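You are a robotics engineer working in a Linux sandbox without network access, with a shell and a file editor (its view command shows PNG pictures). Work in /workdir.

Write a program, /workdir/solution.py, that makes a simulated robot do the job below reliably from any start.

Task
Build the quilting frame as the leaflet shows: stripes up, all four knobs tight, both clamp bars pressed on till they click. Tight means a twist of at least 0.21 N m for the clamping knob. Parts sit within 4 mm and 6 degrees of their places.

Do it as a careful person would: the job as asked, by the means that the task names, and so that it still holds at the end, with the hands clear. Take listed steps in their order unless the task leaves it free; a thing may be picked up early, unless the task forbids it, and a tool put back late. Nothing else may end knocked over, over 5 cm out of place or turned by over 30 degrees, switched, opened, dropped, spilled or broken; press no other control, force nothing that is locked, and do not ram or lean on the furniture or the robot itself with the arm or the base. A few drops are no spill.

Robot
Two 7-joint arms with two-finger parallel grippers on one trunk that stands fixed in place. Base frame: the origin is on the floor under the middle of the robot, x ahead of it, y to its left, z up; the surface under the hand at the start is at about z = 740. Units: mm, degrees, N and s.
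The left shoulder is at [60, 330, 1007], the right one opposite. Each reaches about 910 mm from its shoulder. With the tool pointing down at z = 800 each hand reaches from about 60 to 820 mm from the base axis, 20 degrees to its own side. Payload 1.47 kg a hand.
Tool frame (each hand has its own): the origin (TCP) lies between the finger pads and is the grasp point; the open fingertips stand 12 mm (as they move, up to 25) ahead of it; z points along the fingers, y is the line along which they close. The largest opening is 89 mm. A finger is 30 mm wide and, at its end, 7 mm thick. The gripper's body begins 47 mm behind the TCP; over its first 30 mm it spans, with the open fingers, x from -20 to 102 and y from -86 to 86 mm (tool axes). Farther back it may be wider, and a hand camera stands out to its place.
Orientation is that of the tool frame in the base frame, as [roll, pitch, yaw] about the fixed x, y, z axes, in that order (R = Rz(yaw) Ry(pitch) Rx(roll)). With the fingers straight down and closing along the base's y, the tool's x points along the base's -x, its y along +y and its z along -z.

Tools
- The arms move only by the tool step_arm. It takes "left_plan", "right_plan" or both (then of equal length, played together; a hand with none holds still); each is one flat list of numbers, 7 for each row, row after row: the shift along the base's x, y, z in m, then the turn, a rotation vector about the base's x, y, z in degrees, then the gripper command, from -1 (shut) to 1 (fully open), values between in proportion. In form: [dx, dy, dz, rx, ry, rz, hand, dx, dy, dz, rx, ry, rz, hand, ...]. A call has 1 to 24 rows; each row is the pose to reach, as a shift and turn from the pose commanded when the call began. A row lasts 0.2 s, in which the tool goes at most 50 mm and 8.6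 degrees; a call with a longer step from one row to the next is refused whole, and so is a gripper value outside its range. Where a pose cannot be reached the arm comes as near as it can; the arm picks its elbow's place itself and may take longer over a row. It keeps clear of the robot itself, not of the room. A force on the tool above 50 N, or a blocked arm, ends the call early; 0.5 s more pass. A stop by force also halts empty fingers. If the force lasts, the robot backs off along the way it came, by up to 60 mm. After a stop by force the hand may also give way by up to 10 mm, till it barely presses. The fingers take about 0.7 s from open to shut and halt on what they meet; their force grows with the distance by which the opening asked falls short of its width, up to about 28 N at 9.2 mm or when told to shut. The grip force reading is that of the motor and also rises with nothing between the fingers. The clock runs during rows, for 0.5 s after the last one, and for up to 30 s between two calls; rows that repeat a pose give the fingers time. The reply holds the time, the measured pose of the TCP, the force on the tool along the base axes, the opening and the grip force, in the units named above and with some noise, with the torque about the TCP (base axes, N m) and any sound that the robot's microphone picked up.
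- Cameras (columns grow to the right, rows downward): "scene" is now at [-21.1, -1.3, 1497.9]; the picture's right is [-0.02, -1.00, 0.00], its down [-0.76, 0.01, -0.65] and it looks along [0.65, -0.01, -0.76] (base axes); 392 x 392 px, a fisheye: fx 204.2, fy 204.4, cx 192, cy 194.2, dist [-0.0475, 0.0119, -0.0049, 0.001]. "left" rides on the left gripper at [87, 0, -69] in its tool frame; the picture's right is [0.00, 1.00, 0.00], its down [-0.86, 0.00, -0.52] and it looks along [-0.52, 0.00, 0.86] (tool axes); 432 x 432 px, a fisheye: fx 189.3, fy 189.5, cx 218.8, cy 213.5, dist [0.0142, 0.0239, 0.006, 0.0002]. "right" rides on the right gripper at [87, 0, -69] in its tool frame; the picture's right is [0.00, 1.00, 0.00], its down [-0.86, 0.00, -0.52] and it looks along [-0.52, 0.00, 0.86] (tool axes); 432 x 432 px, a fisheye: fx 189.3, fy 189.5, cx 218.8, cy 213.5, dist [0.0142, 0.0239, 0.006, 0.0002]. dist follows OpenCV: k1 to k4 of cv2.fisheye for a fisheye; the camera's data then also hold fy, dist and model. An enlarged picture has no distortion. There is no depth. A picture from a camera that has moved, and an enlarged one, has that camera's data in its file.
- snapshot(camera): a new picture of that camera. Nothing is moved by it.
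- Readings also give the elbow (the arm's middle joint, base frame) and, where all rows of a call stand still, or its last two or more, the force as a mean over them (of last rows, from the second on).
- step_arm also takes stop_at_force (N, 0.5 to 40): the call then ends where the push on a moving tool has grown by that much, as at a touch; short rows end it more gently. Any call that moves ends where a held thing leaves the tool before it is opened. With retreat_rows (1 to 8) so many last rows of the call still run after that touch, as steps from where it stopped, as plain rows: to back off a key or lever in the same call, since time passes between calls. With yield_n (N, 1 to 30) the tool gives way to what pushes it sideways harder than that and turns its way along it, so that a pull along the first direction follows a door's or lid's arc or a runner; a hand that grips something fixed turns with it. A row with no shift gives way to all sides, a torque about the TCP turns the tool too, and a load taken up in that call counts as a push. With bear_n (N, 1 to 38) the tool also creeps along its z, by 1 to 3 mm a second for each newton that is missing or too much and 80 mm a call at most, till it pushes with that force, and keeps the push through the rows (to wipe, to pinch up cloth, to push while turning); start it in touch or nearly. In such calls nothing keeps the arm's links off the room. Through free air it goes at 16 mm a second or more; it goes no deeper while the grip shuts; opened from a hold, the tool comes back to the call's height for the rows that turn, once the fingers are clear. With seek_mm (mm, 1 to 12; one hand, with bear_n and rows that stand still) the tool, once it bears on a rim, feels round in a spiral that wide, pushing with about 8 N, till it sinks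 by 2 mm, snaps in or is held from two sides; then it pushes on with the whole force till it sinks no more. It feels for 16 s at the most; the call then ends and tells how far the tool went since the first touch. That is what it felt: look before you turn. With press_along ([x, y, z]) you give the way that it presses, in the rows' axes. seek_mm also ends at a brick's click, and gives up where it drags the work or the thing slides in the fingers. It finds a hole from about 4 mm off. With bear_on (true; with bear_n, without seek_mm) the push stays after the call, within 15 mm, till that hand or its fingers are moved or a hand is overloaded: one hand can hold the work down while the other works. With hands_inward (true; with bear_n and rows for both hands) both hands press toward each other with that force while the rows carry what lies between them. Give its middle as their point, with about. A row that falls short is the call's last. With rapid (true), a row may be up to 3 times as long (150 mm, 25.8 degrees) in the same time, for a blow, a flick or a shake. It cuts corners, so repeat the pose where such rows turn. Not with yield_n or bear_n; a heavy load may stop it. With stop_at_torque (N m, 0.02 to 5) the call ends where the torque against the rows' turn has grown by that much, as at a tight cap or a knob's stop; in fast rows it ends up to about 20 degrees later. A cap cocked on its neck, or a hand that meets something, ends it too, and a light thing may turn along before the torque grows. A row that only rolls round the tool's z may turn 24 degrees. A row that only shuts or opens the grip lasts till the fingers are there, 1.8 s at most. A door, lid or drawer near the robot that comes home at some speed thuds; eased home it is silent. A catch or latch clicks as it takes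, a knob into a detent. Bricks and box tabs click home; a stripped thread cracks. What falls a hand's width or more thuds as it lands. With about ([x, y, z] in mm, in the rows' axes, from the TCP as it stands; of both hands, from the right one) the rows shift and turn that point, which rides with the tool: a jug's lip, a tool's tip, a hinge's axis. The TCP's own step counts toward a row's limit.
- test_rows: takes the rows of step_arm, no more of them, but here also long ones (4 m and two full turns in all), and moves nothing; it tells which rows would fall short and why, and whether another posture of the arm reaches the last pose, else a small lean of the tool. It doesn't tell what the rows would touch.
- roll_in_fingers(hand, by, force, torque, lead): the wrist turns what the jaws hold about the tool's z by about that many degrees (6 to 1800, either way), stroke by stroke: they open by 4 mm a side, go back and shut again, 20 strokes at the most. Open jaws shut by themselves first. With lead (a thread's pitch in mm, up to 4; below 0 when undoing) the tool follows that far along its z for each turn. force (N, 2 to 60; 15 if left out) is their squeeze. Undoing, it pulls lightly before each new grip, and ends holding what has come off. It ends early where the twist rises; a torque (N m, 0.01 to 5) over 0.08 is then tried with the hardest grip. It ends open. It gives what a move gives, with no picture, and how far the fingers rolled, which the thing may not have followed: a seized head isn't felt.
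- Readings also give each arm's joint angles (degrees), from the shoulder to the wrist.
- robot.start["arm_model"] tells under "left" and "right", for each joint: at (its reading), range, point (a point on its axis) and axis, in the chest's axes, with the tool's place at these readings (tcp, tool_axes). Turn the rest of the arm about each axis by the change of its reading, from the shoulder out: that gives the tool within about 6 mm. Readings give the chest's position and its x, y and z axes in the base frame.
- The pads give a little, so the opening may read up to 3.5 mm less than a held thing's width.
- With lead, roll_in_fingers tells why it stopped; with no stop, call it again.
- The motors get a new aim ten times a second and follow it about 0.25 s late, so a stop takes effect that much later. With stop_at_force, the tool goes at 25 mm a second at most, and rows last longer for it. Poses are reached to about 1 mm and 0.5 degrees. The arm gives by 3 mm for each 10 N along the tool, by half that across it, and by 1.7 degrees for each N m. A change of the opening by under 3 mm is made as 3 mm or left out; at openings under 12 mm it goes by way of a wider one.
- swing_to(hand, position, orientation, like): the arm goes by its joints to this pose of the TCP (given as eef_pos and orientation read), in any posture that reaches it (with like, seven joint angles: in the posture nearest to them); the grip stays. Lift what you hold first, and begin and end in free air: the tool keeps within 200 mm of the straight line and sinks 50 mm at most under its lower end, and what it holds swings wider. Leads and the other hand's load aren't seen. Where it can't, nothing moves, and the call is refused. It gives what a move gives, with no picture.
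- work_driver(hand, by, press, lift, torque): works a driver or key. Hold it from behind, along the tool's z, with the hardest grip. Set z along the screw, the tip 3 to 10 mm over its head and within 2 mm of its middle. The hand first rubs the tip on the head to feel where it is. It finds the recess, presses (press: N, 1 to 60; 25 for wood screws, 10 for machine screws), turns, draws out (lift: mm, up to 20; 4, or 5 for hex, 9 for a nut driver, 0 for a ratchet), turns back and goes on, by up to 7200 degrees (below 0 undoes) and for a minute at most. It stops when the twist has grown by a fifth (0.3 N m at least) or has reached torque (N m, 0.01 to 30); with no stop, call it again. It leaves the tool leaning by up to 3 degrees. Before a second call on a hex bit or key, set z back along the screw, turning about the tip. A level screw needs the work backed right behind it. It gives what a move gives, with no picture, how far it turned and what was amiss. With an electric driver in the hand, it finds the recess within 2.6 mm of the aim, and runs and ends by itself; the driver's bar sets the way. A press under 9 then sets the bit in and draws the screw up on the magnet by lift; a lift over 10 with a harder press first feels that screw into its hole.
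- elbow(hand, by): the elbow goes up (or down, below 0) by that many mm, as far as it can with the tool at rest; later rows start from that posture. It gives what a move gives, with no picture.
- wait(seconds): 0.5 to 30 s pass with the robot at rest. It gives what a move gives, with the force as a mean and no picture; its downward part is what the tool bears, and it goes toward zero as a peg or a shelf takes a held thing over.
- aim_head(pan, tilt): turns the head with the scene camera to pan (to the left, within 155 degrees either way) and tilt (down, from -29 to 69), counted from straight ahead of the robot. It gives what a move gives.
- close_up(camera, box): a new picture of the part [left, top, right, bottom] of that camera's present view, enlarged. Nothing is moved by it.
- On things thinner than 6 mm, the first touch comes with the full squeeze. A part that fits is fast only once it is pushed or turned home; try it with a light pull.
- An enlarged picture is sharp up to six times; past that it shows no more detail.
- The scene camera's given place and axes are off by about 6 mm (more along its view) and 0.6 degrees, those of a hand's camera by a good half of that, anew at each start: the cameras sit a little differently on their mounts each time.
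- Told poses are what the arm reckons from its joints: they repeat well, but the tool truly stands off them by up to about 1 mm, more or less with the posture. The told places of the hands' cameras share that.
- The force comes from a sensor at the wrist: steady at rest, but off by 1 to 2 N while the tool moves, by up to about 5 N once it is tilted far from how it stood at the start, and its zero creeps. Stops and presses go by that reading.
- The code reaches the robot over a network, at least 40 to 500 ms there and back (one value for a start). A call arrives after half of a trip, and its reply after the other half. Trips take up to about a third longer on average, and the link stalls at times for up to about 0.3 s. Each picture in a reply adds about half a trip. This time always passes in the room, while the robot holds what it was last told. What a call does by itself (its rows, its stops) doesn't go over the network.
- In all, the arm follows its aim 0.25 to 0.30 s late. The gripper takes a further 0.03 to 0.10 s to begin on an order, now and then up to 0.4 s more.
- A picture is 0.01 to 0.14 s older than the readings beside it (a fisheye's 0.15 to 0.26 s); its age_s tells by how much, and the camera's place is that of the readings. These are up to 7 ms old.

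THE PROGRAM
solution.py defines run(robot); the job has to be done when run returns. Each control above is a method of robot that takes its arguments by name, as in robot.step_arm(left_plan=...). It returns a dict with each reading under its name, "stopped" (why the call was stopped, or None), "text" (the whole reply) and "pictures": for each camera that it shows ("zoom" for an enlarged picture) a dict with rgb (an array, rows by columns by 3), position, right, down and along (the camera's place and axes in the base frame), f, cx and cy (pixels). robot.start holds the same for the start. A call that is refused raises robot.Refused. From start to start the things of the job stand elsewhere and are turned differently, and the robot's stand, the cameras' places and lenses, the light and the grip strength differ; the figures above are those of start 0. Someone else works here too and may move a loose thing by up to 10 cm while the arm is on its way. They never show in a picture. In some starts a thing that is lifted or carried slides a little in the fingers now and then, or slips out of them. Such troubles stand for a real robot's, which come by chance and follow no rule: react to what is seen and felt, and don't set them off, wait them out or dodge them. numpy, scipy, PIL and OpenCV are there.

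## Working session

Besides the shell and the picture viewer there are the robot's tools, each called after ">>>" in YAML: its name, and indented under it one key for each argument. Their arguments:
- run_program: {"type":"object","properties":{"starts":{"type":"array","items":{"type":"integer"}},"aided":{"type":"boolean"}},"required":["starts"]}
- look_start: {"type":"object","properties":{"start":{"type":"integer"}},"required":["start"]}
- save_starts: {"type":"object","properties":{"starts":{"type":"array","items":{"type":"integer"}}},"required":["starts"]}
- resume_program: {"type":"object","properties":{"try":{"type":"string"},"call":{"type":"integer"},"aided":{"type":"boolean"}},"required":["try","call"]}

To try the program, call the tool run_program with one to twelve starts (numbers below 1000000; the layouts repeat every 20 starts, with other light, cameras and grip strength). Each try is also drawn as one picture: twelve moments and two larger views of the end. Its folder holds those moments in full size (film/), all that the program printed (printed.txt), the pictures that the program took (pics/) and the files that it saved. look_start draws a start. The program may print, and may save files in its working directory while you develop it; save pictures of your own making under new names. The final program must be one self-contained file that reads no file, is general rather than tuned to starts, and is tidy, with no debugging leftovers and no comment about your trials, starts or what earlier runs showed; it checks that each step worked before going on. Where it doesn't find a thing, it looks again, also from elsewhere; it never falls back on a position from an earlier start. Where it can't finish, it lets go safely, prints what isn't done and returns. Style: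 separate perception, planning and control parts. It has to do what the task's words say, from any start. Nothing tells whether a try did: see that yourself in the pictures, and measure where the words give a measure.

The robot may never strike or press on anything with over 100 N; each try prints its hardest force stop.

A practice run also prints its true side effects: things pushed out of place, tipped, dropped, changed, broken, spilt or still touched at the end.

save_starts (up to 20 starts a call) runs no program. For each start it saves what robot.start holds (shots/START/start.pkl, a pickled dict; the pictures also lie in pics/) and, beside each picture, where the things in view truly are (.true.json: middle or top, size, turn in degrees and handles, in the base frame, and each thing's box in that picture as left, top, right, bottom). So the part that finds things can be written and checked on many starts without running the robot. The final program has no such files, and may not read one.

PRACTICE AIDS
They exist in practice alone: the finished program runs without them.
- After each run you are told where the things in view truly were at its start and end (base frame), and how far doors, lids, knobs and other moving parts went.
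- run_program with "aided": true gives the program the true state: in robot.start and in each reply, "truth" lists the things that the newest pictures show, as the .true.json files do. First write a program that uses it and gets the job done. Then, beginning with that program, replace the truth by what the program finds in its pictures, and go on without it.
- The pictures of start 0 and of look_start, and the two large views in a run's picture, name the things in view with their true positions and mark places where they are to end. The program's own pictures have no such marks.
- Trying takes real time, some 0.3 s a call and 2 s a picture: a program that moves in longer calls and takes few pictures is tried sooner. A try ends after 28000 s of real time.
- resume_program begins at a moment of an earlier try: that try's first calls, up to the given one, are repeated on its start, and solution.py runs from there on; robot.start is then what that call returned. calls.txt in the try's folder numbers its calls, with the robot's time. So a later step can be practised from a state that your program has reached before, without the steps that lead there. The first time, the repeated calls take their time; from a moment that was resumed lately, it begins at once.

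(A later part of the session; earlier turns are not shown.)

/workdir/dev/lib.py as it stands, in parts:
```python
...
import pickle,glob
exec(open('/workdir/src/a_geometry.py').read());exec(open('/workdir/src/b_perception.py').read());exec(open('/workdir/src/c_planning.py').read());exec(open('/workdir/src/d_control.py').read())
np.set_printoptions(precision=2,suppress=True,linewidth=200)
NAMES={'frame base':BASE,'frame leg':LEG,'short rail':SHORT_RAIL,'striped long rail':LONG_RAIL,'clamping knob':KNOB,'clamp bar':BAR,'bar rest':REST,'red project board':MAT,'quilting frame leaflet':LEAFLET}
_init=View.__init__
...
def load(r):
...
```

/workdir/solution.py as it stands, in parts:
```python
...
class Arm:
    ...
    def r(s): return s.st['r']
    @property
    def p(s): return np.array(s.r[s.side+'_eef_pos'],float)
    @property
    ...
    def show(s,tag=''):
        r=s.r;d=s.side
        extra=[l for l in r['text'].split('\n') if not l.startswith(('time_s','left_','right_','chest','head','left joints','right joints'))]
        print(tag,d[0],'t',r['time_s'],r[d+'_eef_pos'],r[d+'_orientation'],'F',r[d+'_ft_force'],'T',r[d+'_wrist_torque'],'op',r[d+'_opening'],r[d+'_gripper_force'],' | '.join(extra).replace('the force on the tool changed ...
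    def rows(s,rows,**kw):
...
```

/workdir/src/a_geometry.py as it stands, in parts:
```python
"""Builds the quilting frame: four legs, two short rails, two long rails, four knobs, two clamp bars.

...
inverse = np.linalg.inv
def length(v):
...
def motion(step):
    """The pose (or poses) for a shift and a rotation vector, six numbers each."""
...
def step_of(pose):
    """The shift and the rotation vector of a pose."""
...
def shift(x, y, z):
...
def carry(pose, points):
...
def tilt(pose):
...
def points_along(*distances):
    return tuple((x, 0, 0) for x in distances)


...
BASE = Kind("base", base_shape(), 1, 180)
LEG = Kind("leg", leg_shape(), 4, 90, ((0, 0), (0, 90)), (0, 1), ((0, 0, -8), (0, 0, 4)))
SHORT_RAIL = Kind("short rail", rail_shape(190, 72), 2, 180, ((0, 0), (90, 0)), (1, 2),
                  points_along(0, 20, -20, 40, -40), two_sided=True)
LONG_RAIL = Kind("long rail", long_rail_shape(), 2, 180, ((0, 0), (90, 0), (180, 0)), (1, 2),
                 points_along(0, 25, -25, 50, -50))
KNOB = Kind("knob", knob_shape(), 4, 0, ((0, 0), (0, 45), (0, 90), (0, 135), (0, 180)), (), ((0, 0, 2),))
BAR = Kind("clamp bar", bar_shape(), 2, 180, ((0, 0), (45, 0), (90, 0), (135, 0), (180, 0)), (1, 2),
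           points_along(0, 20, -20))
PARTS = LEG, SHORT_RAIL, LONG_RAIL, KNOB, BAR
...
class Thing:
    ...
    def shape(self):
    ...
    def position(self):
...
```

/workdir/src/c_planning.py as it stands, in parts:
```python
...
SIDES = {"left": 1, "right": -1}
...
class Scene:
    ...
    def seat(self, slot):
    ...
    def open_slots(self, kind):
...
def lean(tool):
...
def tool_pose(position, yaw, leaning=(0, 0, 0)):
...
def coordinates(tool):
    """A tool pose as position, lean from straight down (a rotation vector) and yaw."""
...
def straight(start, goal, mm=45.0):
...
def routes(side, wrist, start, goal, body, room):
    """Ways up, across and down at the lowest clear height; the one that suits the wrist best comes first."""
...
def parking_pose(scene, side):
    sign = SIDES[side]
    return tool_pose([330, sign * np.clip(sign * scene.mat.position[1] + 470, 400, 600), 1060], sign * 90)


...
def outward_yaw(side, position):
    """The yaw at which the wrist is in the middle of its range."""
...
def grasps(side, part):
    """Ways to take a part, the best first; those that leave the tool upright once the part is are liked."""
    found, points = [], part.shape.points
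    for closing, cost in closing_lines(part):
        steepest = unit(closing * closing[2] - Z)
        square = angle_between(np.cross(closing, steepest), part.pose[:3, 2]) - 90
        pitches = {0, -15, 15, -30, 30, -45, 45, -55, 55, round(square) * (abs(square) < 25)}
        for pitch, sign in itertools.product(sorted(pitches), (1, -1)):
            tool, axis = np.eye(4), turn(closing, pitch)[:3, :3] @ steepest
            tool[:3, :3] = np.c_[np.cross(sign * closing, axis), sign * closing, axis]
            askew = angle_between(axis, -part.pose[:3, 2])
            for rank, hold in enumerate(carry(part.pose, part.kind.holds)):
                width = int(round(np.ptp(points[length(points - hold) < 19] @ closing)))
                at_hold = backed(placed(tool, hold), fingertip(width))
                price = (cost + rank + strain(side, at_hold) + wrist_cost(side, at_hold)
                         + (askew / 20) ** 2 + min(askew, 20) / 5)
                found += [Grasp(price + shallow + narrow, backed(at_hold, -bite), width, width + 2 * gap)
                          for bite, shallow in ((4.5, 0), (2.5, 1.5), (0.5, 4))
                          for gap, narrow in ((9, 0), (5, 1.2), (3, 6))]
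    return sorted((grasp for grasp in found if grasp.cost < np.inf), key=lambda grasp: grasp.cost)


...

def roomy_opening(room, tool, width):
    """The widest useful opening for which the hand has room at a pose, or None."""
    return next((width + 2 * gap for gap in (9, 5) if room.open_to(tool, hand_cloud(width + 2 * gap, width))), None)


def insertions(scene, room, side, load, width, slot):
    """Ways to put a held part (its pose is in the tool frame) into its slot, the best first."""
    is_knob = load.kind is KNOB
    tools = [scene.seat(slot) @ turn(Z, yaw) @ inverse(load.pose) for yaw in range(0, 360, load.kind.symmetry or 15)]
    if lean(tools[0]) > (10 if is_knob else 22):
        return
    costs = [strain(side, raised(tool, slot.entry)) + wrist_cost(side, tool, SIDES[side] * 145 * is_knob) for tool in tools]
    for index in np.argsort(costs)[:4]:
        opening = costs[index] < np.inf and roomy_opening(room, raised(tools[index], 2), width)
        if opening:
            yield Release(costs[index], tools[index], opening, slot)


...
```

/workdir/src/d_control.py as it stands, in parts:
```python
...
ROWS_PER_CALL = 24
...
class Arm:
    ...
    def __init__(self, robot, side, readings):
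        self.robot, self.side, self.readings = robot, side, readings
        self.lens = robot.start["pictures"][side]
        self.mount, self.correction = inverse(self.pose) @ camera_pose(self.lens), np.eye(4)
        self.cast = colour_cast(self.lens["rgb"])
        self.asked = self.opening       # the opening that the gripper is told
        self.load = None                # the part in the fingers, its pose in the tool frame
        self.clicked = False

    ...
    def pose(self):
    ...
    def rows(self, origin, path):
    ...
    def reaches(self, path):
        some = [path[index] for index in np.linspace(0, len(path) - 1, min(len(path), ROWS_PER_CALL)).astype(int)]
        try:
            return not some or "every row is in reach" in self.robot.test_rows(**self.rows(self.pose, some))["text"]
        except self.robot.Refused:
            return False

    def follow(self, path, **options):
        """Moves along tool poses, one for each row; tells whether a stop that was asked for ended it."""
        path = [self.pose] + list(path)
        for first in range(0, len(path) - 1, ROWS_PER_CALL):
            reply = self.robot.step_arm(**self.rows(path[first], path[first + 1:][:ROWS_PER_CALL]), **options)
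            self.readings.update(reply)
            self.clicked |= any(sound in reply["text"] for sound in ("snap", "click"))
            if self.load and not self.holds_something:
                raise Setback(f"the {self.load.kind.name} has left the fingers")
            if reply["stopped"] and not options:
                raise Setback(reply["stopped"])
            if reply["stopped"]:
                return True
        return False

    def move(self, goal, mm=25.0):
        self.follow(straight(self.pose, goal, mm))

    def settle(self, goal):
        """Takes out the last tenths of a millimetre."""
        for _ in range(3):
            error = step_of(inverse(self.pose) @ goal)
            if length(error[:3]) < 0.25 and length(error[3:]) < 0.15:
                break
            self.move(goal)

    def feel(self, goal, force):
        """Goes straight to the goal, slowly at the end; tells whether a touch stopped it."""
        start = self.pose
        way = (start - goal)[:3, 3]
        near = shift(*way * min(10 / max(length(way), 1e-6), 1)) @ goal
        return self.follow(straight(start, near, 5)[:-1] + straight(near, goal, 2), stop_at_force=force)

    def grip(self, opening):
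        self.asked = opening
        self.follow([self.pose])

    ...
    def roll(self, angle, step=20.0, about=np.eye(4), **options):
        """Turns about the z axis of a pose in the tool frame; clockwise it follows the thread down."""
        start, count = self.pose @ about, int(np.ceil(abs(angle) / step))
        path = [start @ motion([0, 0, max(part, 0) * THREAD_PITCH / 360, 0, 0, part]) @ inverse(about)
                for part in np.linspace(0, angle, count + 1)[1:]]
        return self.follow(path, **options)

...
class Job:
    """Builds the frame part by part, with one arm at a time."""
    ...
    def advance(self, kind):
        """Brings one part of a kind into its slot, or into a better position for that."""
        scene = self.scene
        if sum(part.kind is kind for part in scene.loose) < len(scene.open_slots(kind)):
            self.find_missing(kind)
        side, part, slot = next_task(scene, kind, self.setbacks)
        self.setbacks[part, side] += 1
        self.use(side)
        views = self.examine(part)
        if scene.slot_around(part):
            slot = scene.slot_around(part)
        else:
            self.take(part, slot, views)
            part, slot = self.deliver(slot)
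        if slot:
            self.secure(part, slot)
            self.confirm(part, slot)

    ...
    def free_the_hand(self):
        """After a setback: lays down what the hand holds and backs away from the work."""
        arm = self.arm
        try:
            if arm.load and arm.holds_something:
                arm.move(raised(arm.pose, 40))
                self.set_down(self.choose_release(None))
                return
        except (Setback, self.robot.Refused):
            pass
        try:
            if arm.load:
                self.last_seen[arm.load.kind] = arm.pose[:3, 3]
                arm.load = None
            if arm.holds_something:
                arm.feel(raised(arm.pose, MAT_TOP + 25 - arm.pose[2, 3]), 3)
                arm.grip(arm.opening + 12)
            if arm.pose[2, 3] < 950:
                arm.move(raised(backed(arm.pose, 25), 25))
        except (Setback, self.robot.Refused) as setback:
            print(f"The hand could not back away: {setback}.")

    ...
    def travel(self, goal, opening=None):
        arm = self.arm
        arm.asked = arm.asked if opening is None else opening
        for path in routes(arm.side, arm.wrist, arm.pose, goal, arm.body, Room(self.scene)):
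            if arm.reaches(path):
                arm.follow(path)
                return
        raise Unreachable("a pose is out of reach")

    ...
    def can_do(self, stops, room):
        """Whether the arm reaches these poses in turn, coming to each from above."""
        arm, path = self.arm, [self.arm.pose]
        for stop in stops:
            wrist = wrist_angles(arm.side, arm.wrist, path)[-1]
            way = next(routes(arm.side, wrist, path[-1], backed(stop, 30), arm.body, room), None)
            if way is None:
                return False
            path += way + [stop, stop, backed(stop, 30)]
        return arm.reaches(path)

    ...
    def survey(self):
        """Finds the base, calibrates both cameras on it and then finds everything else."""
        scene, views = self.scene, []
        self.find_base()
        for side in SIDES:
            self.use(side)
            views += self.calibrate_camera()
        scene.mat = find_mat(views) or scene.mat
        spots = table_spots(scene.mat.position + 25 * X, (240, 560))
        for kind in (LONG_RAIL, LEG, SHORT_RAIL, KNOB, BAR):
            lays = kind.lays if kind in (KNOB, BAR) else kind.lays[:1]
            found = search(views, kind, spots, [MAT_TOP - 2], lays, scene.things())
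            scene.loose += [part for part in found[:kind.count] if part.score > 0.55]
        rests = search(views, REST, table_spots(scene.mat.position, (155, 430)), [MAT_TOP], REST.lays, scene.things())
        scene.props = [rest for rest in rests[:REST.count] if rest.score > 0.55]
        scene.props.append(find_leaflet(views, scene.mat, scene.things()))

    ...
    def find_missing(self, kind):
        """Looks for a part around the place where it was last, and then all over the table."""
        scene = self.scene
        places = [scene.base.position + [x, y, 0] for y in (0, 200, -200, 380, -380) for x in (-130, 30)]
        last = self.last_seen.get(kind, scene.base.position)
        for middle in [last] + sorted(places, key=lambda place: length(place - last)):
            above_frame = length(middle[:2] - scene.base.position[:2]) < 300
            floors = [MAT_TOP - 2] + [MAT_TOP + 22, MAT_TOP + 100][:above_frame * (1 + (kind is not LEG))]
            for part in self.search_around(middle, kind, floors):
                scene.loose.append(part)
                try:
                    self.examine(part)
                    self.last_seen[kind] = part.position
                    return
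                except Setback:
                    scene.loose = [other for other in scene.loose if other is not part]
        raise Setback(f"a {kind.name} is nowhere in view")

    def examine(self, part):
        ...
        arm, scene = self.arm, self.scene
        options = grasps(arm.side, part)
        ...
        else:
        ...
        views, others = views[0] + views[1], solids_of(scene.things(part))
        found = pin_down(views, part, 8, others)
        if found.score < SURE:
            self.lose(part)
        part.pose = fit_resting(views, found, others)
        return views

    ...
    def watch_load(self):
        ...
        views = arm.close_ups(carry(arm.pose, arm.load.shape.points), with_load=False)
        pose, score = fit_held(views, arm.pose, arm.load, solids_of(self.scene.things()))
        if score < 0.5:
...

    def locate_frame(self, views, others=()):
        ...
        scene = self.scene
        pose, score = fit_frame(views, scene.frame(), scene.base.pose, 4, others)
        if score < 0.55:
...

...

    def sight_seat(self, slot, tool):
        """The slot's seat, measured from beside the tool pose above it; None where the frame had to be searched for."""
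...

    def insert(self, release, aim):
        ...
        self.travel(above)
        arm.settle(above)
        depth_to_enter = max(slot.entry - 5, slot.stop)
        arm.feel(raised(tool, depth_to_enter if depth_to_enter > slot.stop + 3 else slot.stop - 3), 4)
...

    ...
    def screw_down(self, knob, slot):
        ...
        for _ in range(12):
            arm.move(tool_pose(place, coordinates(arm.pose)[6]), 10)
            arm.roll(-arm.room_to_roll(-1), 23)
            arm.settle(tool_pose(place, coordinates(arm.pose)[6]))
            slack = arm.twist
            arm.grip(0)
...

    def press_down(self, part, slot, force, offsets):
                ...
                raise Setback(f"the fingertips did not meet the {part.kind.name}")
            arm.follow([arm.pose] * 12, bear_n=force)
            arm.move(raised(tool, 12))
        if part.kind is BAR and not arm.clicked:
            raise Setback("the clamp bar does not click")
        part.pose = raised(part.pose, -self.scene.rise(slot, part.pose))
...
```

```bash
cd /workdir; python3 - <<'E'
p='/workdir/src/a_geometry.py';s=open(p).read()
s=s.replace('''    return tuple((x, 0, 0) for x in distances)''','''    return ((0, 0, 0),) + tuple((sign * x, 0, 0) for x in distances for sign in (1, -1))''')
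s=s.replace("points_along(0, 20, -20, 40, -40)","points_along(20, 40, 60, 80)").replace("points_along(0, 25, -25, 50, -50)","points_along(25, 50, 75, 100, 120)").replace("points_along(0, 20, -20)","points_along(20, 70)")
open(p,'w').write(s)
p='/workdir/src/c_planning.py';s=open(p).read()
s=s.replace("    if lean(tools[0]) > (10 if is_knob else 22):","    if lean(tools[0]) > (10 if is_knob else 22) or length(load.position[:2]) > 56:")
s=s.replace("price = (cost + rank + strain","price = (cost + rank * (1 + rank / 6) + strain")
open(p,'w').write(s)
E
cat > dev/hook.py <<'E'


# ---- practice only ----
import pickle, time, traceback
np.set_printoptions(precision=1, suppress=True, linewidth=200)
_T = open('trace.txt', 'w', buffering=1); _REC = []; _S = {'t': 0, 'truth': [], 'n': 0}
_NAMES = {'frame base': BASE, 'frame leg': LEG, 'short rail': SHORT_RAIL, 'striped long rail': LONG_RAIL, 'clamping knob': KNOB, 'clamp bar': BAR}
def _log(*a): print(f"#{_S['n']} t{_S['t']:.0f}", *a, file=_T)
def _vs(kind, pose):
    c = carry(pose, kind.shape.points); c = (c.min(0) + c.max(0)) / 2
    T = [t for t in _S['truth'] if _NAMES.get(t['name']) is kind]
    s = f"{kind.name} at {c} tilt {tilt(pose):.1f}"
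    if not T: return s
    t = min(T, key=lambda t: length(c - t['centre']))
    return s + f" err {c - t['centre']} truetilt {t['tilt']}"
class _Proxy:
    def __init__(s, r): s.r = r; s.start = r.start; s.Refused = r.Refused; s.keep('start', {}, r.start)
    def keep(s, name, kw, rep):
        d = dict(rep); d['pictures'] = {k: {a: b for a, b in v.items() if a != 'rgb'} for k, v in (rep.get('pictures') or {}).items()}
        _REC.append((name, kw, d)); _S['t'] = rep.get('time_s', _S['t'])
        if rep.get('truth'): _S['truth'] = rep['truth']
    def __getattr__(s, name):
        def f(**kw):
            _S['n'] += 1
            try: rep = getattr(s.r, name)(**kw)
            except s.r.Refused as e: _REC.append((name, kw, str(e))); _log('REFUSED', name, e); raise
            s.keep(name, kw, rep)
            extra = [l for l in rep['text'].split('\n') if l and not l.startswith(('time_s', 'left_', 'right_', 'chest', 'head', 'every row', 'truth', 'picture'))]
            if name == 'step_arm' and (extra or len(kw) > 1):
                d = 'left' if 'left_plan' in kw else 'right'
                _log('   ', {k: v for k, v in kw.items() if 'plan' not in k}, rep[d + '_eef_pos'], 'F', rep[d + '_ft_force'], 'T', rep[d + '_wrist_torque'], 'op', rep[d + '_opening'], ' | '.join(extra)[:150].replace('the force on the tool changed by as much as was asked', 'FORCE').replace("; the commanded pose now lies on the row's line, as far along as the tool got", ''))
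            if name == 'test_rows' and extra: _log('    test:', ' | '.join(extra)[:220])
            return rep
        return f
def _wrap(owner, name, show):
    g = globals(); old = getattr(owner, name) if owner else g[name]
    def new(*a, **k):
        t0 = time.process_time(); r = old(*a, **k)
        try: _log(name, show(r, *a, **k), f'({time.process_time() - t0:.0f}s)' if time.process_time() - t0 > 3 and not owner else '')
        except Exception as e: _log(name, 'hook error', repr(e))
        return r
    setattr(owner, name, new) if owner else g.__setitem__(name, new)
_wrap(None, 'search', lambda r, v, kind, *a: f"{kind.name} " + ' '.join(f'{t.score:.2f}@{t.position}' for t in r[:kind.count + 1]))
_wrap(None, 'calibrate', lambda r, *a: r and step_of(r[0]))
_wrap(None, 'next_task', lambda r, *a: f"===== {r[0]} {r[1].kind.name} {r[1].position} -> {r[2].seat[:2, 3]}")
_wrap(None, 'pin_down', lambda r, *a: f"{r.score:.2f} " + _vs(r.kind, r.pose))
_wrap(None, 'fit_resting', lambda r, v, t, o: _vs(t.kind, r))
_wrap(None, 'fit_held', lambda r, v, tool, load, o: f"{r[1]:.2f} moved {(r[0] - load.pose)[:3, 3]} {step_of(r[0] @ inverse(load.pose))[3:]} " + _vs(load.kind, tool @ r[0]))
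_wrap(None, 'fit_frame', lambda r, v, s, p, *a: f"{r[1]:.2f} moved {step_of(inverse(p) @ r[0])[[0, 1, 5]]} " + _vs(BASE, r[0]))
_wrap(Job, 'sight_seat', lambda r, j, slot, t: r is not None and step_of(inverse(j.scene.seat(slot)) @ r))
_wrap(Job, 'choose_release', lambda r, j, s: f"cost {r.cost:.0f} lean {lean(r.tool):.0f} slot {bool(r.slot)} at {r.tool[:3, 3]} open {r.opening}")
_wrap(Job, 'insert', lambda r, j, rel, aim: f"{r} {aim}")
_wrap(Scene, 'rise', lambda r, *a: f"{r:.1f}")
_wrap(Job, 'sits', lambda r, *a: r)
_wrap(Arm, 'grip', lambda r, a, o: f"{o} -> {a.opening} at {a.pose[:3, 3]} lean {lean(a.pose):.0f} j7 {a.wrist}")
_wrap(Arm, 'roll', lambda r, a, ang, *x, **k: f"{ang:.0f} twist {a.twist:.2f} j7 {a.wrist}")
_print = print
def print(*a, **k):
    if k: return _print(*a, **k)
    _log('>>>', *a)
    if not str(a[0]).startswith('Fitted'): _print(f"#{_S['n']}", *a)
_run = run
def run(robot):
    try: _run(_Proxy(robot))
    except Exception: _log(traceback.format_exc()); _print(traceback.format_exc()[-600:])
    finally: pickle.dump(_REC, open('replies.pkl', 'wb'))
E
cat > mk.sh <<'E'
#!/bin/bash
cd /workdir; cat src/a_geometry.py src/b_perception.py src/c_planning.py src/d_control.py "$@" > solution.py; python3 -m py_compile solution.py && wc -l solution.py
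E
chmod +x mk.sh
cat > dev/only_legs.py <<'E'
_adv = Job.advance
def _stop(self, kind):
    if kind is not LEG and len(self.scene.open_slots(kind)) < kind.count: raise RuntimeError('enough')
    _adv(self, kind)
Job.advance = _stop
E
./mk.sh dev/hook.py dev/only_legs.py; cd dev; OMP_NUM_THREADS=1 python3 t_plan.py 37 26
```

```text
1894 solution.py
37: lr lr ll ll sr sl ll lr[t0 c17 l0>0 o18]down0z848 lr kr kr[t0 c4 l15>15 o18]down0z758 kr kr kl cr cl
26: ll lr ll lr sr sl lr[t23 c9 l23>1 o10] lr kl kr kl[t0 c5 l15>15 o18]down0z758 kl kr[t0 c4 l15>15 o18]down0z758 kr cl cr[t20 c6 l19>7 o10]
```

>>> run_program:
  starts: [0,3]
  aided: true

```text
start 0: the program ran to its end; ended at 239 s after 161 calls; force stops 0; side effects: none; picture: runs/013_start0/film.png
truly, at the start (base frame, mm): frame base middle [473.0, -178.0, 759.0], turned -90.0 degrees; frame leg middle [533.0, 12.0, 802.0], turned -90.0 degrees; frame leg middle [533.0, -368.0, 802.0], turned -90.0 degrees; frame leg middle [458.0, 12.0, 802.0], turned -90.0 degrees; frame leg middle [458.0, -368.0, 802.0], turned -90.0 degrees; short rail middle [512.0, 65.0, 754.0], turned -177.0 degrees; striped long rail middle [428.0, 132.0, 754.0], turned 0.0 degrees; short rail middle [482.0, -416.0, 754.0], turned -1.0 degrees; striped long rail middle [428.0, -488.0, 754.0], turned 0.0 degrees; clamping knob middle [308.0, 67.0, 756.0], turned 63.0 degrees; clamping knob middle [316.0, -164.0, 756.0], turned 20.0 degrees; clamping knob middle [292.0, -227.0, 756.0], turned -34.0 degrees; clamping knob middle [254.0, -299.0, 755.0], turned -85.0 degrees; clamp bar middle [546.0, 209.0, 759.0], turned 16.0 degrees; clamp bar middle [540.0, -563.0, 760.0], turned -173.0 degrees; bar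 rest middle [448.0, 197.0, 755.0], turned -90.0 degrees
truly, at the end (base frame, mm): frame base middle [473.0, -178.0, 759.0], turned -90.0 degrees; frame leg middle [533.0, 12.0, 802.0], turned -90.0 degrees; frame leg middle [533.0, -368.0, 802.0], turned -90.0 degrees; frame leg middle [458.0, 12.0, 802.0], turned -90.0 degrees; frame leg middle [458.0, -368.0, 802.0], turned -90.0 degrees; short rail middle [512.0, 65.0, 754.0], turned -177.0 degrees; striped long rail middle [428.0, 132.0, 754.0], turned 0.0 degrees; short rail middle [482.0, -416.0, 754.0], turned -1.0 degrees; striped long rail middle [428.0, -488.0, 754.0], turned 0.0 degrees; clamping knob middle [308.0, 67.0, 756.0], turned 63.0 degrees; clamping knob middle [316.0, -164.0, 756.0], turned 20.0 degrees; clamping knob middle [292.0, -227.0, 756.0], turned -34.0 degrees; clamping knob middle [254.0, -299.0, 755.0], turned -85.0 degrees; clamp bar middle [546.0, 209.0, 759.0], turned 16.0 degrees; clamp bar middle [540.0, -563.0, 760.0], turned -173.0 degrees; bar rest middle [448.0, -553.0, 755.0], turned -90.0 degrees
#21 Setback: a pose is out of reach.
#27 Setback: the base is not in view.
#48 Setback: a pose is out of reach.
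#54 Setback: the base is not in view.
#75 Setback: a pose is out of reach.
#81 Setback: the base is not in view.
#102 Setback: a pose is out of reach.
#108 Setback: the base is not in view.
#126 Setback: the views of the base don't agree.
#132 Setback: the base is not in view.
#153 Setback: a pose is out of reach.
#159 Setback: the base is not in view.
#159 The left arm is not parked: a pose is out of reach.
#161 Not done: 4 x leg, 2 x short rail, 2 x long rail, 4 x knob, 2 x clamp bar

start 3: the program ran to its end; ended at 325 s after 205 calls; force stops 0; side effects: none; picture: runs/013_start3/film.png
truly, at the start (base frame, mm): frame base middle [570.0, 14.0, 759.0], turned -88.0 degrees; frame leg middle [624.0, 206.0, 802.0], turned -88.0 degrees; frame leg middle [635.0, -174.0, 802.0], turned -88.0 degrees; frame leg middle [549.0, 204.0, 802.0], turned -88.0 degrees; frame leg middle [560.0, -176.0, 802.0], turned -88.0 degrees; short rail middle [558.0, 264.0, 754.0], turned 2.0 degrees; striped long rail middle [516.0, 323.0, 754.0], turned 2.0 degrees; short rail middle [572.0, -236.0, 754.0], turned 2.0 degrees; striped long rail middle [533.0, -297.0, 754.0], turned 2.0 degrees; clamping knob middle [391.0, 216.0, 756.0], turned -127.0 degrees; clamping knob middle [384.0, 6.0, 756.0], turned -78.0 degrees; clamping knob middle [406.0, 115.0, 756.0], turned -6.0 degrees; clamping knob middle [389.0, 60.0, 756.0], turned 71.0 degrees; clamp bar middle [560.0, 419.0, 756.0], turned -139.0 degrees; clamp bar middle [484.0, -418.0, 750.0], turned 176.0 degrees; bar rest middle [534.0, 388.0, 755.0], turned -88.0 degrees
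truly, at the end (base frame, mm): frame base middle [570.0, 14.0, 759.0], turned -88.0 degrees; frame leg middle [639.0, 131.0, 808.0], turned -88.0 degrees; frame leg middle [645.0, -99.0, 808.0], turned -88.0 degrees; frame leg middle [495.0, 127.0, 808.0], turned -88.0 degrees; frame leg middle [501.0, -103.0, 808.0], turned -88.0 degrees; short rail middle [566.0, 129.0, 835.0], turned 2.0 degrees; striped long rail middle [516.0, 323.0, 754.0], turned 2.0 degrees; short rail middle [572.0, -236.0, 754.0], turned 2.0 degrees; striped long rail middle [533.0, -297.0, 754.0], turned 2.0 degrees; clamping knob middle [391.0, 216.0, 756.0], turned -127.0 degrees; clamping knob middle [384.0, 6.0, 756.0], turned -78.0 degrees; clamping knob middle [406.0, 115.0, 756.0], turned -6.0 degrees; clamping knob middle [389.0, 60.0, 756.0], turned 71.0 degrees; clamp bar middle [560.0, 419.0, 756.0], turned -139.0 degrees; clamp bar middle [484.0, -418.0, 750.0], turned 176.0 degrees; bar rest middle [534.0, 388.0, 755.0], turned -88.0 degrees
       ~~~~~~~~~~~^^^^^^^^^^^^^^^^^^^^^^^^^^^^^^^^^^^^^^^^^^^^^^^^^^^^^^^^^^^^^^^^
  File "solution.py", line 1404, in insist
    step()
    ~~~~^^
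  File "solution.py", line 1391, in <lambda>
    if not self.insist(lambda: self.advance(kind), lambda: not scene.open_slots(kind)):
                               ~~~~~~~~~~~~^^^^^^
  File "solution.py", line 1892, in _stop
    if kind is not LEG and len(self.scene.open_slots(kind)) < kind.count: raise RuntimeError('enough')
                                                                          ^^^^^^^^^^^^^^^^^^^^^^^^^^^^
RuntimeError: enough
```

```bash
cd /workdir; wc -l src/*; cut -c1-250 runs/013_start3/trace.txt | head -90; echo; cut -c1-300 runs/013_start0/trace.txt | head -14
```

```text
  296 src/a_geometry.py
  497 src/b_perception.py
  414 src/c_planning.py
  616 src/d_control.py
 1823 total
#2 t0 search base 0.73@[571.3  10.3 759.3] 
#4 t7     {} [330.0, -459.3, 1060.3] F [0.0, -0.2, -0.1] T [0.03, 0.0, 0.01] op 50.0 right joints allow a turn about the tool's z of: [360.0, -150.0]
#6 t11     {} [506.7, 155.4, 971.5] F [-0.4, 0.2, 0.2] T [-0.03, -0.06, 0.0] op 88.7 left joints allow a turn about the tool's z of: [20.0, -360.0]
#10 t15     {} [578.1, 75.9, 970.7] F [-0.4, -0.1, -0.1] T [0.02, -0.06, 0.0] op 88.7 left joints allow a turn about the tool's z of: [50.0, -320.0]
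#13 t19     {} [608.7, 194.6, 922.0] F [-0.3, 0.0, 0.1] T [-0.01, -0.02, 0.0] op 88.7 left joints allow a turn about the tool's z of: [10.0, -350.0]
#16 t25     {} [503.4, 53.1, 971.0] F [0.2, 0.4, 0.4] T [-0.04, 0.02, 0.0] op 88.7 left joints allow a turn about the tool's z of: [190.0, -190.0]
#17 t27     {} [479.0, 20.0, 970.9] F [0.0, -0.2, 0.2] T [0.03, 0.01, 0.0] op 88.7 left joints allow a turn about the tool's z of: [220.0, -160.0]
#20 t33     {} [546.2, 345.9, 971.2] F [-0.1, 0.0, 0.1] T [0.0, -0.02, 0.01] op 88.7 left joints allow a turn about the tool's z of: [70.0, -320.0]
#21 t33 calibrate [-0.3  3.5  0.6 -0.1 -0.1 -0.1] 
#23 t38     {} [330.0, 480.5, 1059.8] F [0.0, 0.1, 0.1] T [-0.01, 0.0, 0.0] op 50.0 left joints allow a turn about the tool's z of: [140.0, -360.0]
#25 t43     {} [503.9, -130.9, 970.3] F [0.0, -0.3, 0.1] T [0.06, 0.0, 0.0] op 88.7 right joints allow a turn about the tool's z of: [320.0, -30.0]
#29 t47     {} [576.4, -51.1, 971.4] F [0.0, -0.3, 0.2] T [0.06, 0.0, -0.01] op 88.7 right joints allow a turn about the tool's z of: [310.0, -70.0]
#32 t51     {} [605.4, -169.9, 921.9] F [-0.2, -0.5, 0.3] T [0.04, -0.02, -0.01] op 88.7 right joints allow a turn about the tool's z of: [340.0, -20.0]
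#35 t57     {} [501.0, -27.5, 971.5] F [0.2, -0.1, 0.0] T [0.01, 0.03, 0.01] op 88.7 right joints allow a turn about the tool's z of: [160.0, -190.0]
#36 t60     {} [477.5, 5.0, 972.0] F [0.0, -0.2, -0.1] T [0.03, 0.0, 0.0] op 88.7 right joints allow a turn about the tool's z of: [120.0, -230.0]
#39 t66     {} [543.5, -320.9, 970.5] F [0.0, -0.1, 0.1] T [0.01, 0.0, 0.0] op 88.7 right joints allow a turn about the tool's z of: [270.0, -70.0]
#40 t66 calibrate [ 4.1 -1.9  1.6  0.2 -0.1 -0.3] 
#40 t66 search long rail 0.97@[515.4 324.4 753.8] 0.94@[ 532.4 -298.4  754.1] 0.10@[595.6 322.4 750.8] (3s)
#40 t66 search leg 0.91@[551.5 205.1 797.5] 0.90@[ 560.2 -175.7  797.5] 0.79@[625.5 205.4 798.7] 0.77@[ 635.9 -174.1  800. ] 0.56@[ 328.  -105.6  801.8] 
#40 t66 search short rail 0.94@[557.  264.4 754.3] 0.93@[ 570.3 -236.9  754.2] 0.48@[332.4 314.6 754.4] 
#40 t66 search knob 0.98@[404.3 115.2 752.6] 0.95@[389.8 219.1 754.5] 0.93@[382.5   4.7 753.2] 0.91@[387.1  58.4 753.2] 0.71@[379.6 214.2 737.3] 
#40 t66 search clamp bar 0.90@[559.6 424.6 752.1] 0.77@[ 480.5 -417.3  757.3] 0.41@[543.5 401.4 772. ] (6s)
#40 t66 search bar rest 0.78@[ 553.4 -362.   748. ] 0.76@[534.1 389.3 748. ] 0.37@[436.2 439.4 748. ] 
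#40 t66 next_task ===== left leg [625.5 205.4 798.7] -> [ 72. 115.] 
#42 t89     {} [330.3, -457.4, 1059.4] F [0.1, -0.2, 0.0] T [0.04, 0.01, 0.0] op 50.0 right joints allow a turn about the tool's z of: [360.0, -150.0]
#44 t94     {} [624.1, 255.6, 943.9] F [0.0, 0.0, 0.5] T [0.0, 0.0, 0.0] op 50.0 left joints allow a turn about the tool's z of: [180.0, -200.0]
#47 t97     {} [626.8, 155.5, 943.5] F [0.0, 0.0, -0.1] T [0.0, 0.0, 0.0] op 50.0 left joints allow a turn about the tool's z of: [190.0, -190.0]
#48 t97 pin_down 0.97 leg at [623.5 206.1 802.9] tilt 0.3 err [-0.5  0.1  0.9] truetilt 0 
#48 t97 fit_resting leg at [623.5 206.  802.5] tilt 0.1 err [-0.5  0.   0.5] truetilt 0 
#51 t101     {} [623.4, 206.2, 894.6] F [0.0, 0.3, 0.1] T [-0.04, 0.0, 0.0] op 38.1 left joints allow a turn about the tool's z of: [190.0, -190.0]
#52 t101 fit_resting leg at [623.5 205.9 802.5] tilt 0.1 err [-0.5 -0.1  0.5] truetilt 0 
#53 t108     {'stop_at_force': 4} [624.0, 205.6, 814.6] F [-0.1, 0.1, 0.2] T [-0.01, -0.01, 0.0] op 38.1 left joints allow a turn about the tool's z of: [220.0, -200.0]
#54 t109     {} [624.1, 205.5, 814.7] F [-0.1, -0.1, 0.4] T [-0.03, -0.03, 0.0] op 20.1 left joints allow a turn about the tool's z of: [220.0, -200.0]
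#54 t109 grip 0 -> 20.1 at [624.1 205.5 814.7] lean 0 j7 -3.6 
#55 t111     {} [624.0, 206.0, 844.9] F [-0.2, 0.4, 0.1] T [-0.05, -0.03, 0.0] op 20.1 left joints allow a turn about the tool's z of: [190.0, -200.0]
#56 t111 fit_held 1.00 moved [-0.9  0.7 -0. ] [0.6 0.7 0. ] leg at [622.8 205.5 832.7] tilt 0.9 err [-1.2  0.5 -0.3] truetilt 1 
#57 t111 choose_release cost 0 lean 1 slot True at [639.9 131.2 820.6] open 38 
#59 t114     {} [638.4, 180.6, 857.7] F [-0.3, 0.1, 0.1] T [-0.01, -0.05, 0.0] op 20.1 left joints allow a turn about the tool's z of: [190.0, -190.0]
#60 t114 fit_frame 0.88 moved [-0.9  1.1 -0.1] base at [568.6  14.5 759. ] tilt 0.0 err [-1.4  0.5  0. ] truetilt 0 
#60 t114 sight_seat [-0. -0. -0. -0.  0. -0.] 
#61 t114 fit_held 0.99 moved [ 0.1 -0.2 -0. ] [-0.   0.3  0. ] leg at [637.1 179.9 845.5] tilt 0.4 err [-1.9 -0.1 -0.5] truetilt 1 
#63 t118     {} [639.7, 132.2, 842.4] F [0.1, 0.4, 0.1] T [-0.06, 0.0, 0.0] op 20.1 left joints allow a turn about the tool's z of: [200.0, -190.0]
#64 t120     {} [639.7, 132.1, 842.7] F [0.0, 0.5, 0.3] T [-0.07, 0.0, 0.0] op 20.1 left joints allow a turn about the tool's z of: [200.0, -190.0]
#65 t121     {} [638.5, 131.4, 842.4] F [-0.1, 0.2, 0.1] T [-0.02, -0.01, 0.0] op 20.1 left joints allow a turn about the tool's z of: [200.0, -190.0]
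#66 t122     {} [639.6, 131.9, 843.2] F [-0.1, 0.2, 0.2] T [-0.02, -0.01, 0.0] op 20.1 left joints allow a turn about the tool's z of: [200.0, -180.0]
#67 t125     {'stop_at_force': 4} [638.8, 132.2, 831.6] F [0.1, 0.2, 0.2] T [-0.03, -0.01, 0.0] op 20.1 left joints allow a turn about the tool's z of: [220.0, -190.0]
#68 t125 fit_held 1.00 moved [0.7 0.1 0. ] [-0.1  0.1  0. ] leg at [638.  131.4 819.4] tilt 0.2 err [-1.  -0.6  0.4] truetilt 1 
#68 t125 rise 11.0 
#68 t125 rise 11.0 
#69 t128     {'stop_at_force': 6} [639.6, 131.8, 820.8] F [-0.7, 0.3, 2.8] T [-0.02, 0.01, 0.0] op 20.1 left joints allow a turn about the tool's z of: [220.0, -190.0]
#69 t128 insert True (0, 0) 
#70 t130     {} [638.5, 132.0, 819.2] F [0.0, 0.1, 0.4] T [-0.02, -0.01, 0.0] op 38.1 left joints allow a turn about the tool's z of: [220.0, -190.0]
#70 t130 grip 38 -> 38.1 at [638.5 132.  819.2] lean 1 j7 3.8 
#70 t130 rise 0.2 
#71 t132     {} [638.6, 132.0, 918.2] F [-0.2, 0.3, 0.4] T [-0.03, -0.03, 0.0] op 38.1 left joints allow a turn about the tool's z of: [200.0, -180.0]
#72 t132 fit_frame 1.00 moved [-0.4 -0.2  0. ] base at [568.1  14.3 759. ] tilt 0.0 err [-1.9  0.3  0. ] truetilt 0 
#72 t132 rise -0.2 
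#72 t132 sits True 
#72 t132 >>> Fitted leg 1 of 4.
#72 t132 next_task ===== left leg [551.5 205.1 797.5] -> [-72. 115.] 
#74 t135     {} [553.6, 155.4, 942.5] F [-0.3, 0.1, 0.3] T [-0.01, -0.05, -0.01] op 50.0 left joints allow a turn about the tool's z of: [190.0, -190.0]
#77 t138     {} [549.4, 254.9, 942.2] F [-0.5, -0.1, 0.2] T [0.02, -0.07, -0.01] op 50.0 left joints allow a turn about the tool's z of: [180.0, -200.0]
#78 t138 pin_down 0.97 leg at [548.9 203.8 802.8] tilt 0.2 err [-0.1 -0.2  0.8] truetilt 0 
#78 t138 fit_resting leg at [548.9 203.7 802.5] tilt 0.0 err [-0.1 -0.3  0.5] truetilt 0 
#81 t142     {} [548.7, 203.6, 894.4] F [0.1, 0.4, 0.5] T [-0.06, 0.01, -0.01] op 38.1 left joints allow a turn about the tool's z of: [190.0, -200.0]
#82 t142 fit_resting leg at [548.9 203.7 802.6] tilt 0.1 err [-0.1 -0.3  0.6] truetilt 0 
#83 t148     {'stop_at_force': 4} [549.4, 203.3, 814.6] F [-0.1, 0.2, 0.4] T [-0.02, -0.01, -0.01] op 38.1 left joints allow a turn about the tool's z of: [190.0, -200.0]
#84 t150     {} [549.5, 203.2, 814.8] F [0.0, -0.2, 0.4] T [0.0, -0.01, 0.0] op 20.1 left joints allow a turn about the tool's z of: [190.0, -200.0]
#84 t150 grip 0 -> 20.1 at [549.5 203.2 814.8] lean 0 j7 -0.1 
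#85 t152     {} [549.1, 203.8, 844.7] F [0.0, 0.2, -0.2] T [-0.02, 0.0, -0.01] op 20.1 left joints allow a turn about the tool's z of: [190.0, -200.0]
#86 t152 fit_held 1.00 moved [-0.9  0.5 -0. ] [ 0.5  0.6 -0. ] leg at [547.8 203.5 832.4] tilt 0.9 err [-1.2  0.5  0.4] truetilt 1 
#87 t152 choose_release cost 0 lean 1 slot True at [494.9 128.1 820.7] open 38 
#89 t155     {} [493.8, 177.9, 857.7] F [-0.2, 0.1, 0.3] T [-0.01, -0.03, 0.0] op 20.1 left joints allow a turn about the tool's z of: [190.0, -190.0]
#90 t155 fit_frame 1.00 moved [ 0.3 -0.5 -0.1] base at [568.5  13.8 759. ] tilt 0.0 err [-1.5 -0.2  0. ] truetilt 0 
#90 t155 sight_seat [ 0.  0. -0. -0. -0. -0.] 
#91 t155 fit_held 0.99 moved [-0.2 -0.1  0. ] [-0.1  0.3 -0. ] leg at [491.9 177.3 845.5] tilt 0.2 err [-2.1  0.3 -0.5] truetilt 1 
#93 t159     {} [495.8, 127.7, 842.9] F [-0.1, 0.1, 0.0] T [-0.02, -0.02, 0.0] op 20.1 left joints allow a turn about the tool's z of: [200.0, -190.0]
#94 t161     {} [496.0, 127.7, 843.1] F [-0.1, 0.1, 0.0] T [-0.01, -0.02, 0.0] op 20.1 left joints allow a turn about the tool's z of: [200.0, -190.0]
#95 t162     {} [495.7, 127.2, 842.8] F [0.0, 0.0, 0.1] T [0.01, 0.0, 0.0] op 20.1 left joints allow a turn about the tool's z of: [200.0, -190.0]
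#96 t164     {} [495.4, 127.7, 842.5] F [0.2, 0.2, 0.1] T [-0.02, 0.02, -0.01] op 20.1 left joints allow a turn about the tool's z of: [200.0, -190.0]
#97 t167     {'stop_at_force': 4} [495.7, 128.1, 831.8] F [-0.1, 0.4, 0.4] T [-0.05, -0.03, 0.0] op 20.1 left joints allow a turn about the tool's z of: [200.0, -190.0]
#98 t167 fit_held 1.00 moved [0.1 0.1 0. ] [-0.   0.1  0. ] leg at [494.  127.4 819.6] tilt 0.2 err [-1.  -0.6 -0.4] truetilt 1 
#98 t167 rise 11.2 
#98 t167 rise 11.2 
#99 t170     {'stop_at_force': 6} [495.5, 127.7, 820.8] F [-1.2, 0.5, 3.0] T [0.05, -0.04, 0.0] op 20.1 left joints allow a turn about the tool's z of: [200.0, -190.0]
#99 t170 insert True (0, 0) 
#100 t171     {} [495.7, 127.4, 819.5] F [-0.3, 0.4, 0.4] T [-0.06, -0.04, -0.01] op 38.1 left joints allow a turn about the tool's z of: [200.0, -190.0]
#100 t171 grip 38 -> 38.1 at [495.7 127.4 819.5] lean 1 j7 12.7 
#100 t171 rise 0.1 
#101 t173     {} [495.2, 127.8, 918.2] F [0.0, 0.2, 0.0] T [-0.03, -0.01, -0.01] op 38.1 left joints allow a turn about the tool's z of: [200.0, -190.0]

#2 t0 search base 0.93@[ 463.8 -179.8  758.9] 
#4 t7     {} [329.4, -600.3, 1060.1] F [-0.1, 0.2, 0.2] T [-0.03, -0.02, 0.0] op 50.0 right joints allow a turn about the tool's z of: [310.0, -110.0]
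#6 t9     {} [399.6, -35.0, 971.0] F [-0.1, 0.0, -0.2] T [0.0, -0.01, 0.01] op 88.8 left joints allow a turn about the tool's z of: [50.0, -300.0]
#10 t12     {} [470.2, -113.8, 970.7] F [-0.3, 0.1, -0.2] T [-0.01, -0.04, 0.01] op 88.8 left joints allow a turn about the tool's z of: [90.0, -280.0]
#13 t15     {} [500.2, 4.0, 922.8] F [-0.3, -1.5, 0.5] T [0.21, -0.05, 0.04] op 88.8 left joints allow a turn about the tool's z of: [40.0, -310.0]
#16 t21     {} [396.9, -136.5, 971.3] F [-0.2, 0.2, 0.1] T [-0.03, -0.03, 0.01] op 88.8 left joints allow a turn about the tool's z of: [250.0, -140.0]
#17 t23     {} [372.2, -169.4, 970.6] F [-0.5, 0.2, 0.2] T [-0.02, -0.07, 0.0] op 88.8 left joints allow a turn about the tool's z of: [280.0, -100.0]
#20 t29     {} [438.9, 155.8, 971.4] F [-0.4, 0.2, 0.3] T [-0.03, -0.06, 0.0] op 88.8 left joints allow a turn about the tool's z of: [100.0, -250.0]
#21 t29 calibrate [ 2.3 -0.9 -2.1  0.1 -0.2  0.4] 
#21 t29 >>> Setback: a pose is out of reach.
#23 t29 search base 0.30@[473.   52.3 758.9] 0.09@[ 539.5 -353.4  758.9] 
#25 t36     {} [356.7, 271.0, 1079.7] F [-0.6, 0.0, -0.1] T [0.01, -0.09, 0.01] op 50.0 left joints allow a turn about the tool's z of: [90.0, -360.0]
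#27 t40     {} [397.8, -208.6, 1080.3] F [-0.3, -0.1, 0.1] T [0.01, -0.04, 0.0] op 50.0 right joints allow a turn about the tool's z of: [340.0, -90.0]
#27 t40 >>> Setback: the base is not in view.
```

```bash
cd /workdir; sed -i "s/'every row', 'truth', 'picture'))\]/'every row', 'truth', 'picture', 'left joints', 'right joints'))]/" dev/hook.py; cd dev; python3 - <<'E'
from lib import *
R=pickle.load(open('../runs/013_start3/replies.pkl','rb'))
def pose(r,s):
    p=shift(*r[s+'_eef_pos']);p[:3,:3]=Rotation.from_euler('xyz',r[s+'_orientation'],degrees=True).as_matrix();return p
C={s:pose(R[0][2],s) for s in SIDES}
for i,(n,kw,r) in enumerate(R[1:130],1):
    if n=='step_arm':
        s='left' if 'left_plan' in kw else 'right';row=np.array(kw[s+'_plan'][-7:])
        c=C[s];new=motion(np.r_[0,0,0,row[3:6]])@c;new[:3,3]=c[:3,3]+row[:3]*1000;C[s]=new
        m=pose(r,s)
        if s=='left' and i>40: print(i,len(kw[s+'_plan'])//7,(row[:3]*1000).round(1),'dev',(m-new)[:3,3],step_of(m@inverse(new))[3:],r['stopped'] or '')
    elif i>40 and 'left_eef_pos' in r and i<80: print('   ',i,n,(pose(r,'left')-C['left'])[:3,3])
print(R[44][2].keys()); print(R[44][2]['text'][:900])
E
```

```text
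44 19 [ 294.  -224.9 -116. ] dev [-0.15 -0.15 -0.04] [-0.12 -0.14  0.  ] 
47 8 [   2.8 -100.2   -0.2] dev [-0.28 -0.09 -0.19] [-0.03 -0.04  0.02] 
51 8 [ -3.3  50.5 -49.4] dev [-0.39  0.15  0.36] [0.04 0.06 0.16] 
53 23 [  0.2  -0.3 -80.1] dev [ 0.05 -0.16  0.44] [ 0.1   0.16 -0.19] 
54 1 [0. 0. 0.] dev [ 0.15 -0.26  0.54] [-0.    0.16 -0.19] 
55 5 [ 0.  0. 30.] dev [0.05 0.24 0.74] [ 0.1   0.16 -0.19] 
59 6 [ 14.6 -24.9  13.2] dev [-0.14 -0.3   0.3 ] [0.05 0.11 0.07] 
63 7 [  0.8 -48.7 -15.1] dev [ 0.4  -0.02  0.09] [-0.04  0.12  0.03] 
64 3 [-0.5 -0.3  0.2] dev [0.94 0.15 0.18] [-0.12  0.13 -0.01] 
65 3 [-0.5 -0.2 -0.1] dev [ 0.29 -0.38 -0.03] [-0.21  0.14 -0.05] 
66 3 [0.7 0.5 0.2] dev [ 0.73 -0.41  0.57] [ 0.21  0.06 -0.1 ] 
67 9 [ -0.4   0.  -11.6] dev [ 0.37 -0.14  0.56] [ 0.12  0.07 -0.14] 
69 9 [  0.   0. -12.] dev [ 1.17 -0.54  1.72] [ 0.12  0.07 -0.14] 
70 1 [0. 0. 0.] dev [ 0.07 -0.34  0.12] [ 0.12  0.07 -0.14] 
71 6 [ 0.   0.  98.9] dev [ 0.17 -0.34  0.19] [ 0.12  0.07 -0.14] 
74 7 [-85.   23.1  24.3] dev [ 0.12 -0.04  0.16] [-0.09  0.17  0.15] 
77 5 [-4.2 99.6  0. ] dev [ 0.09 -0.16 -0.16] [-0.27 -0.14  0.23] 
81 8 [ -0.5 -51.2 -48.1] dev [-0.14 -0.22  0.19] [-0.01  0.07  0.24] 
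83 22 [  0.2   0.1 -79.8] dev [ 0.36 -0.59  0.23] [ 0.16 -0.13 -0.16] 
84 1 [0. 0. 0.] dev [ 0.46 -0.69  0.43] [ 0.16 -0.13 -0.16] 
85 5 [ 0.  0. 30.] dev [ 0.06 -0.09  0.33] [ 0.16 -0.13 -0.16] 
89 7 [-55.5 -25.7  13.6] dev [ 0.23 -0.27 -0.23] [0.05 0.16 0.01] 
93 7 [  1.9 -50.3 -15. ] dev [ 0.33 -0.2   0.02] [-0.1   0.14 -0.2 ] 
94 3 [-0.1 -0.1 -0.2] dev [ 0.64 -0.12  0.47] [-0.26  0.12 -0.41] 
95 3 [-0.3 -0.1 -0.4] dev [ 0.64 -0.55  0.61] [ 0.09  0.01 -0.03] 
96 3 [-0.   0.4 -0.1] dev [ 0.35 -0.48  0.46] [-0.06 -0.01 -0.24] 
97 9 [  0.3  -0.1 -10.8] dev [ 0.35 -0.    0.61] [-0.22 -0.03  0.14] 
99 9 [  0.    0.  -12.2] dev [ 0.15 -0.4   1.77] [-0.12 -0.03  0.14] 
100 1 [0. 0. 0.] dev [ 0.35 -0.7   0.47] [-0.12 -0.03  0.14] 
101 6 [ 0.   0.  98.6] dev [-0.15 -0.3   0.55] [-0.12 -0.03  0.14] 
104 20 [-165.2  355.1  141.8] dev [-0.45 -0.03 -0.25] [ 0.08 -0.08 -0.06] 
dict_keys(['stopped', 'text', 'time_s', 'left_eef_pos', 'left_orientation', 'left_ft_force', 'left_wrist_torque', 'left_opening', 'left_gripper_force', 'left_joint angles', 'left_elbow', 'right_eef_pos', 'right_orientation', 'right_ft_force', 'right_wrist_torque', 'right_opening', 'right_gripper_force', 'right_joint angles', 'right_elbow', "left joints allow a turn about the tool's z of", 'chest position', 'chest axes', 'head pan, tilt', 'truth', 'pictures'])
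time_s: 93.7
left_eef_pos: [624.1, 255.6, 943.9]
left_orientation: [-179.9, 0.1, 1.6]
left_ft_force: [0.0, 0.0, 0.5]
left_wrist_torque: [0.0, 0.0, 0.0]
left_opening: 50.0
left_gripper_force: 0.1
left_joint angles: [43.0, 25.9, -43.3, 94.1, 18.8, 67.7, -3.1]
left_elbow: [203.0, 246.1, 1254.0]
right_eef_pos: [330.6, -457.3, 1059.6]
right_orientation: [-179.8, -0.1, 90.2]
right_ft_force: [0.1, -0.1, 0.0]
right_wrist_torque: [0.02, 0.01, 0.0]
right_opening: 50.0
right_gripper_force: 0.1
right_joint angles: [13.1, -40.8, -26.6, 132.4, -17.1, 85.8, -96.6]
right_elbow: [-87.1, -388.1, 1258.9]
left joints allow a turn about the tool's z of: [180.0, -200.0]
chest position: [0.1, -0.0, 1007.0]
chest axes: [[1.0, 0.0, 0.0], [0.0, 1.0, 0.0], [0.0, 0.0, 1.0]]
head pan, tilt: [-9.2, 59.3]
```

```bash
cd /workdir; python3 - <<'E'
p='/workdir/src/c_planning.py';s=open(p).read()
s=s.replace('''    return tool_pose([330, sign * np.clip(sign * scene.mat.position[1] + 470, 400, 600), 1060], sign * 90)
''','''    place = np.array([270, sign * min(sign * scene.mat.position[1] + 460, 600), 1060])
    return tool_pose(place, outward_yaw(side, place))
''')
open(p,'w').write(s)
p='/workdir/src/d_control.py';s=open(p).read()
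s=s.replace('''        self.asked = self.opening       # the opening that the gripper is told
''','''        self.aim = self.pose            # the pose that the arm is told, from which it strays a little at random
        self.asked = self.opening       # the opening that the gripper is told
''')
s=s.replace("self.robot.test_rows(**self.rows(self.pose, some))","self.robot.test_rows(**self.rows(self.aim, some))")
s=s.replace("        path = [self.pose] + list(path)\n","        path = [self.aim] + list(path)\n")
s=s.replace('''            self.readings.update(reply)
''','''            self.readings.update(reply)
            told = path[min(first + ROWS_PER_CALL, len(path) - 1)]
            stray = step_of(inverse(told) @ self.pose)
            self.aim = self.pose if reply["stopped"] or length(stray) > 5 else told @ motion(0.25 * stray)
''')
s=s.replace('''        self.follow(straight(self.pose, goal, mm))

    def settle(self, goal):
        """Takes out the last tenths of a millimetre."""
        for _ in range(3):
            error = step_of(inverse(self.pose) @ goal)
            if length(error[:3]) < 0.25 and length(error[3:]) < 0.15:
                break
            self.move(goal)
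''','''        self.follow(straight(self.aim, goal, mm))
''')
s=s.replace("        start = self.pose\n        way","        start = self.aim\n        way")
s=s.replace("self.follow([self.pose])","self.follow([self.aim])").replace("start, count = self.pose @ about","start, count = self.aim @ about")
s=s.replace("routes(arm.side, arm.wrist, arm.pose, goal","routes(arm.side, arm.wrist, arm.aim, goal").replace("arm, path = self.arm, [self.arm.pose]","arm, path = self.arm, [self.arm.aim]")
s=s.replace("        arm.settle(above)\n","").replace("            arm.settle(tool_pose(place, coordinates(arm.pose)[6]))\n","")
s=s.replace("arm.follow([arm.pose] * 12, bear_n=force)","arm.follow([arm.aim] * 12, bear_n=force)\n            arm.aim = arm.pose")
s=s.replace("arm.move(tool_pose(place, coordinates(arm.pose)[6]), 10)","arm.move(tool_pose(place, coordinates(arm.aim)[6]), 10)")
open(p,'w').write(s)
E
./mk.sh dev/hook.py
```

```text
1885 solution.py
```

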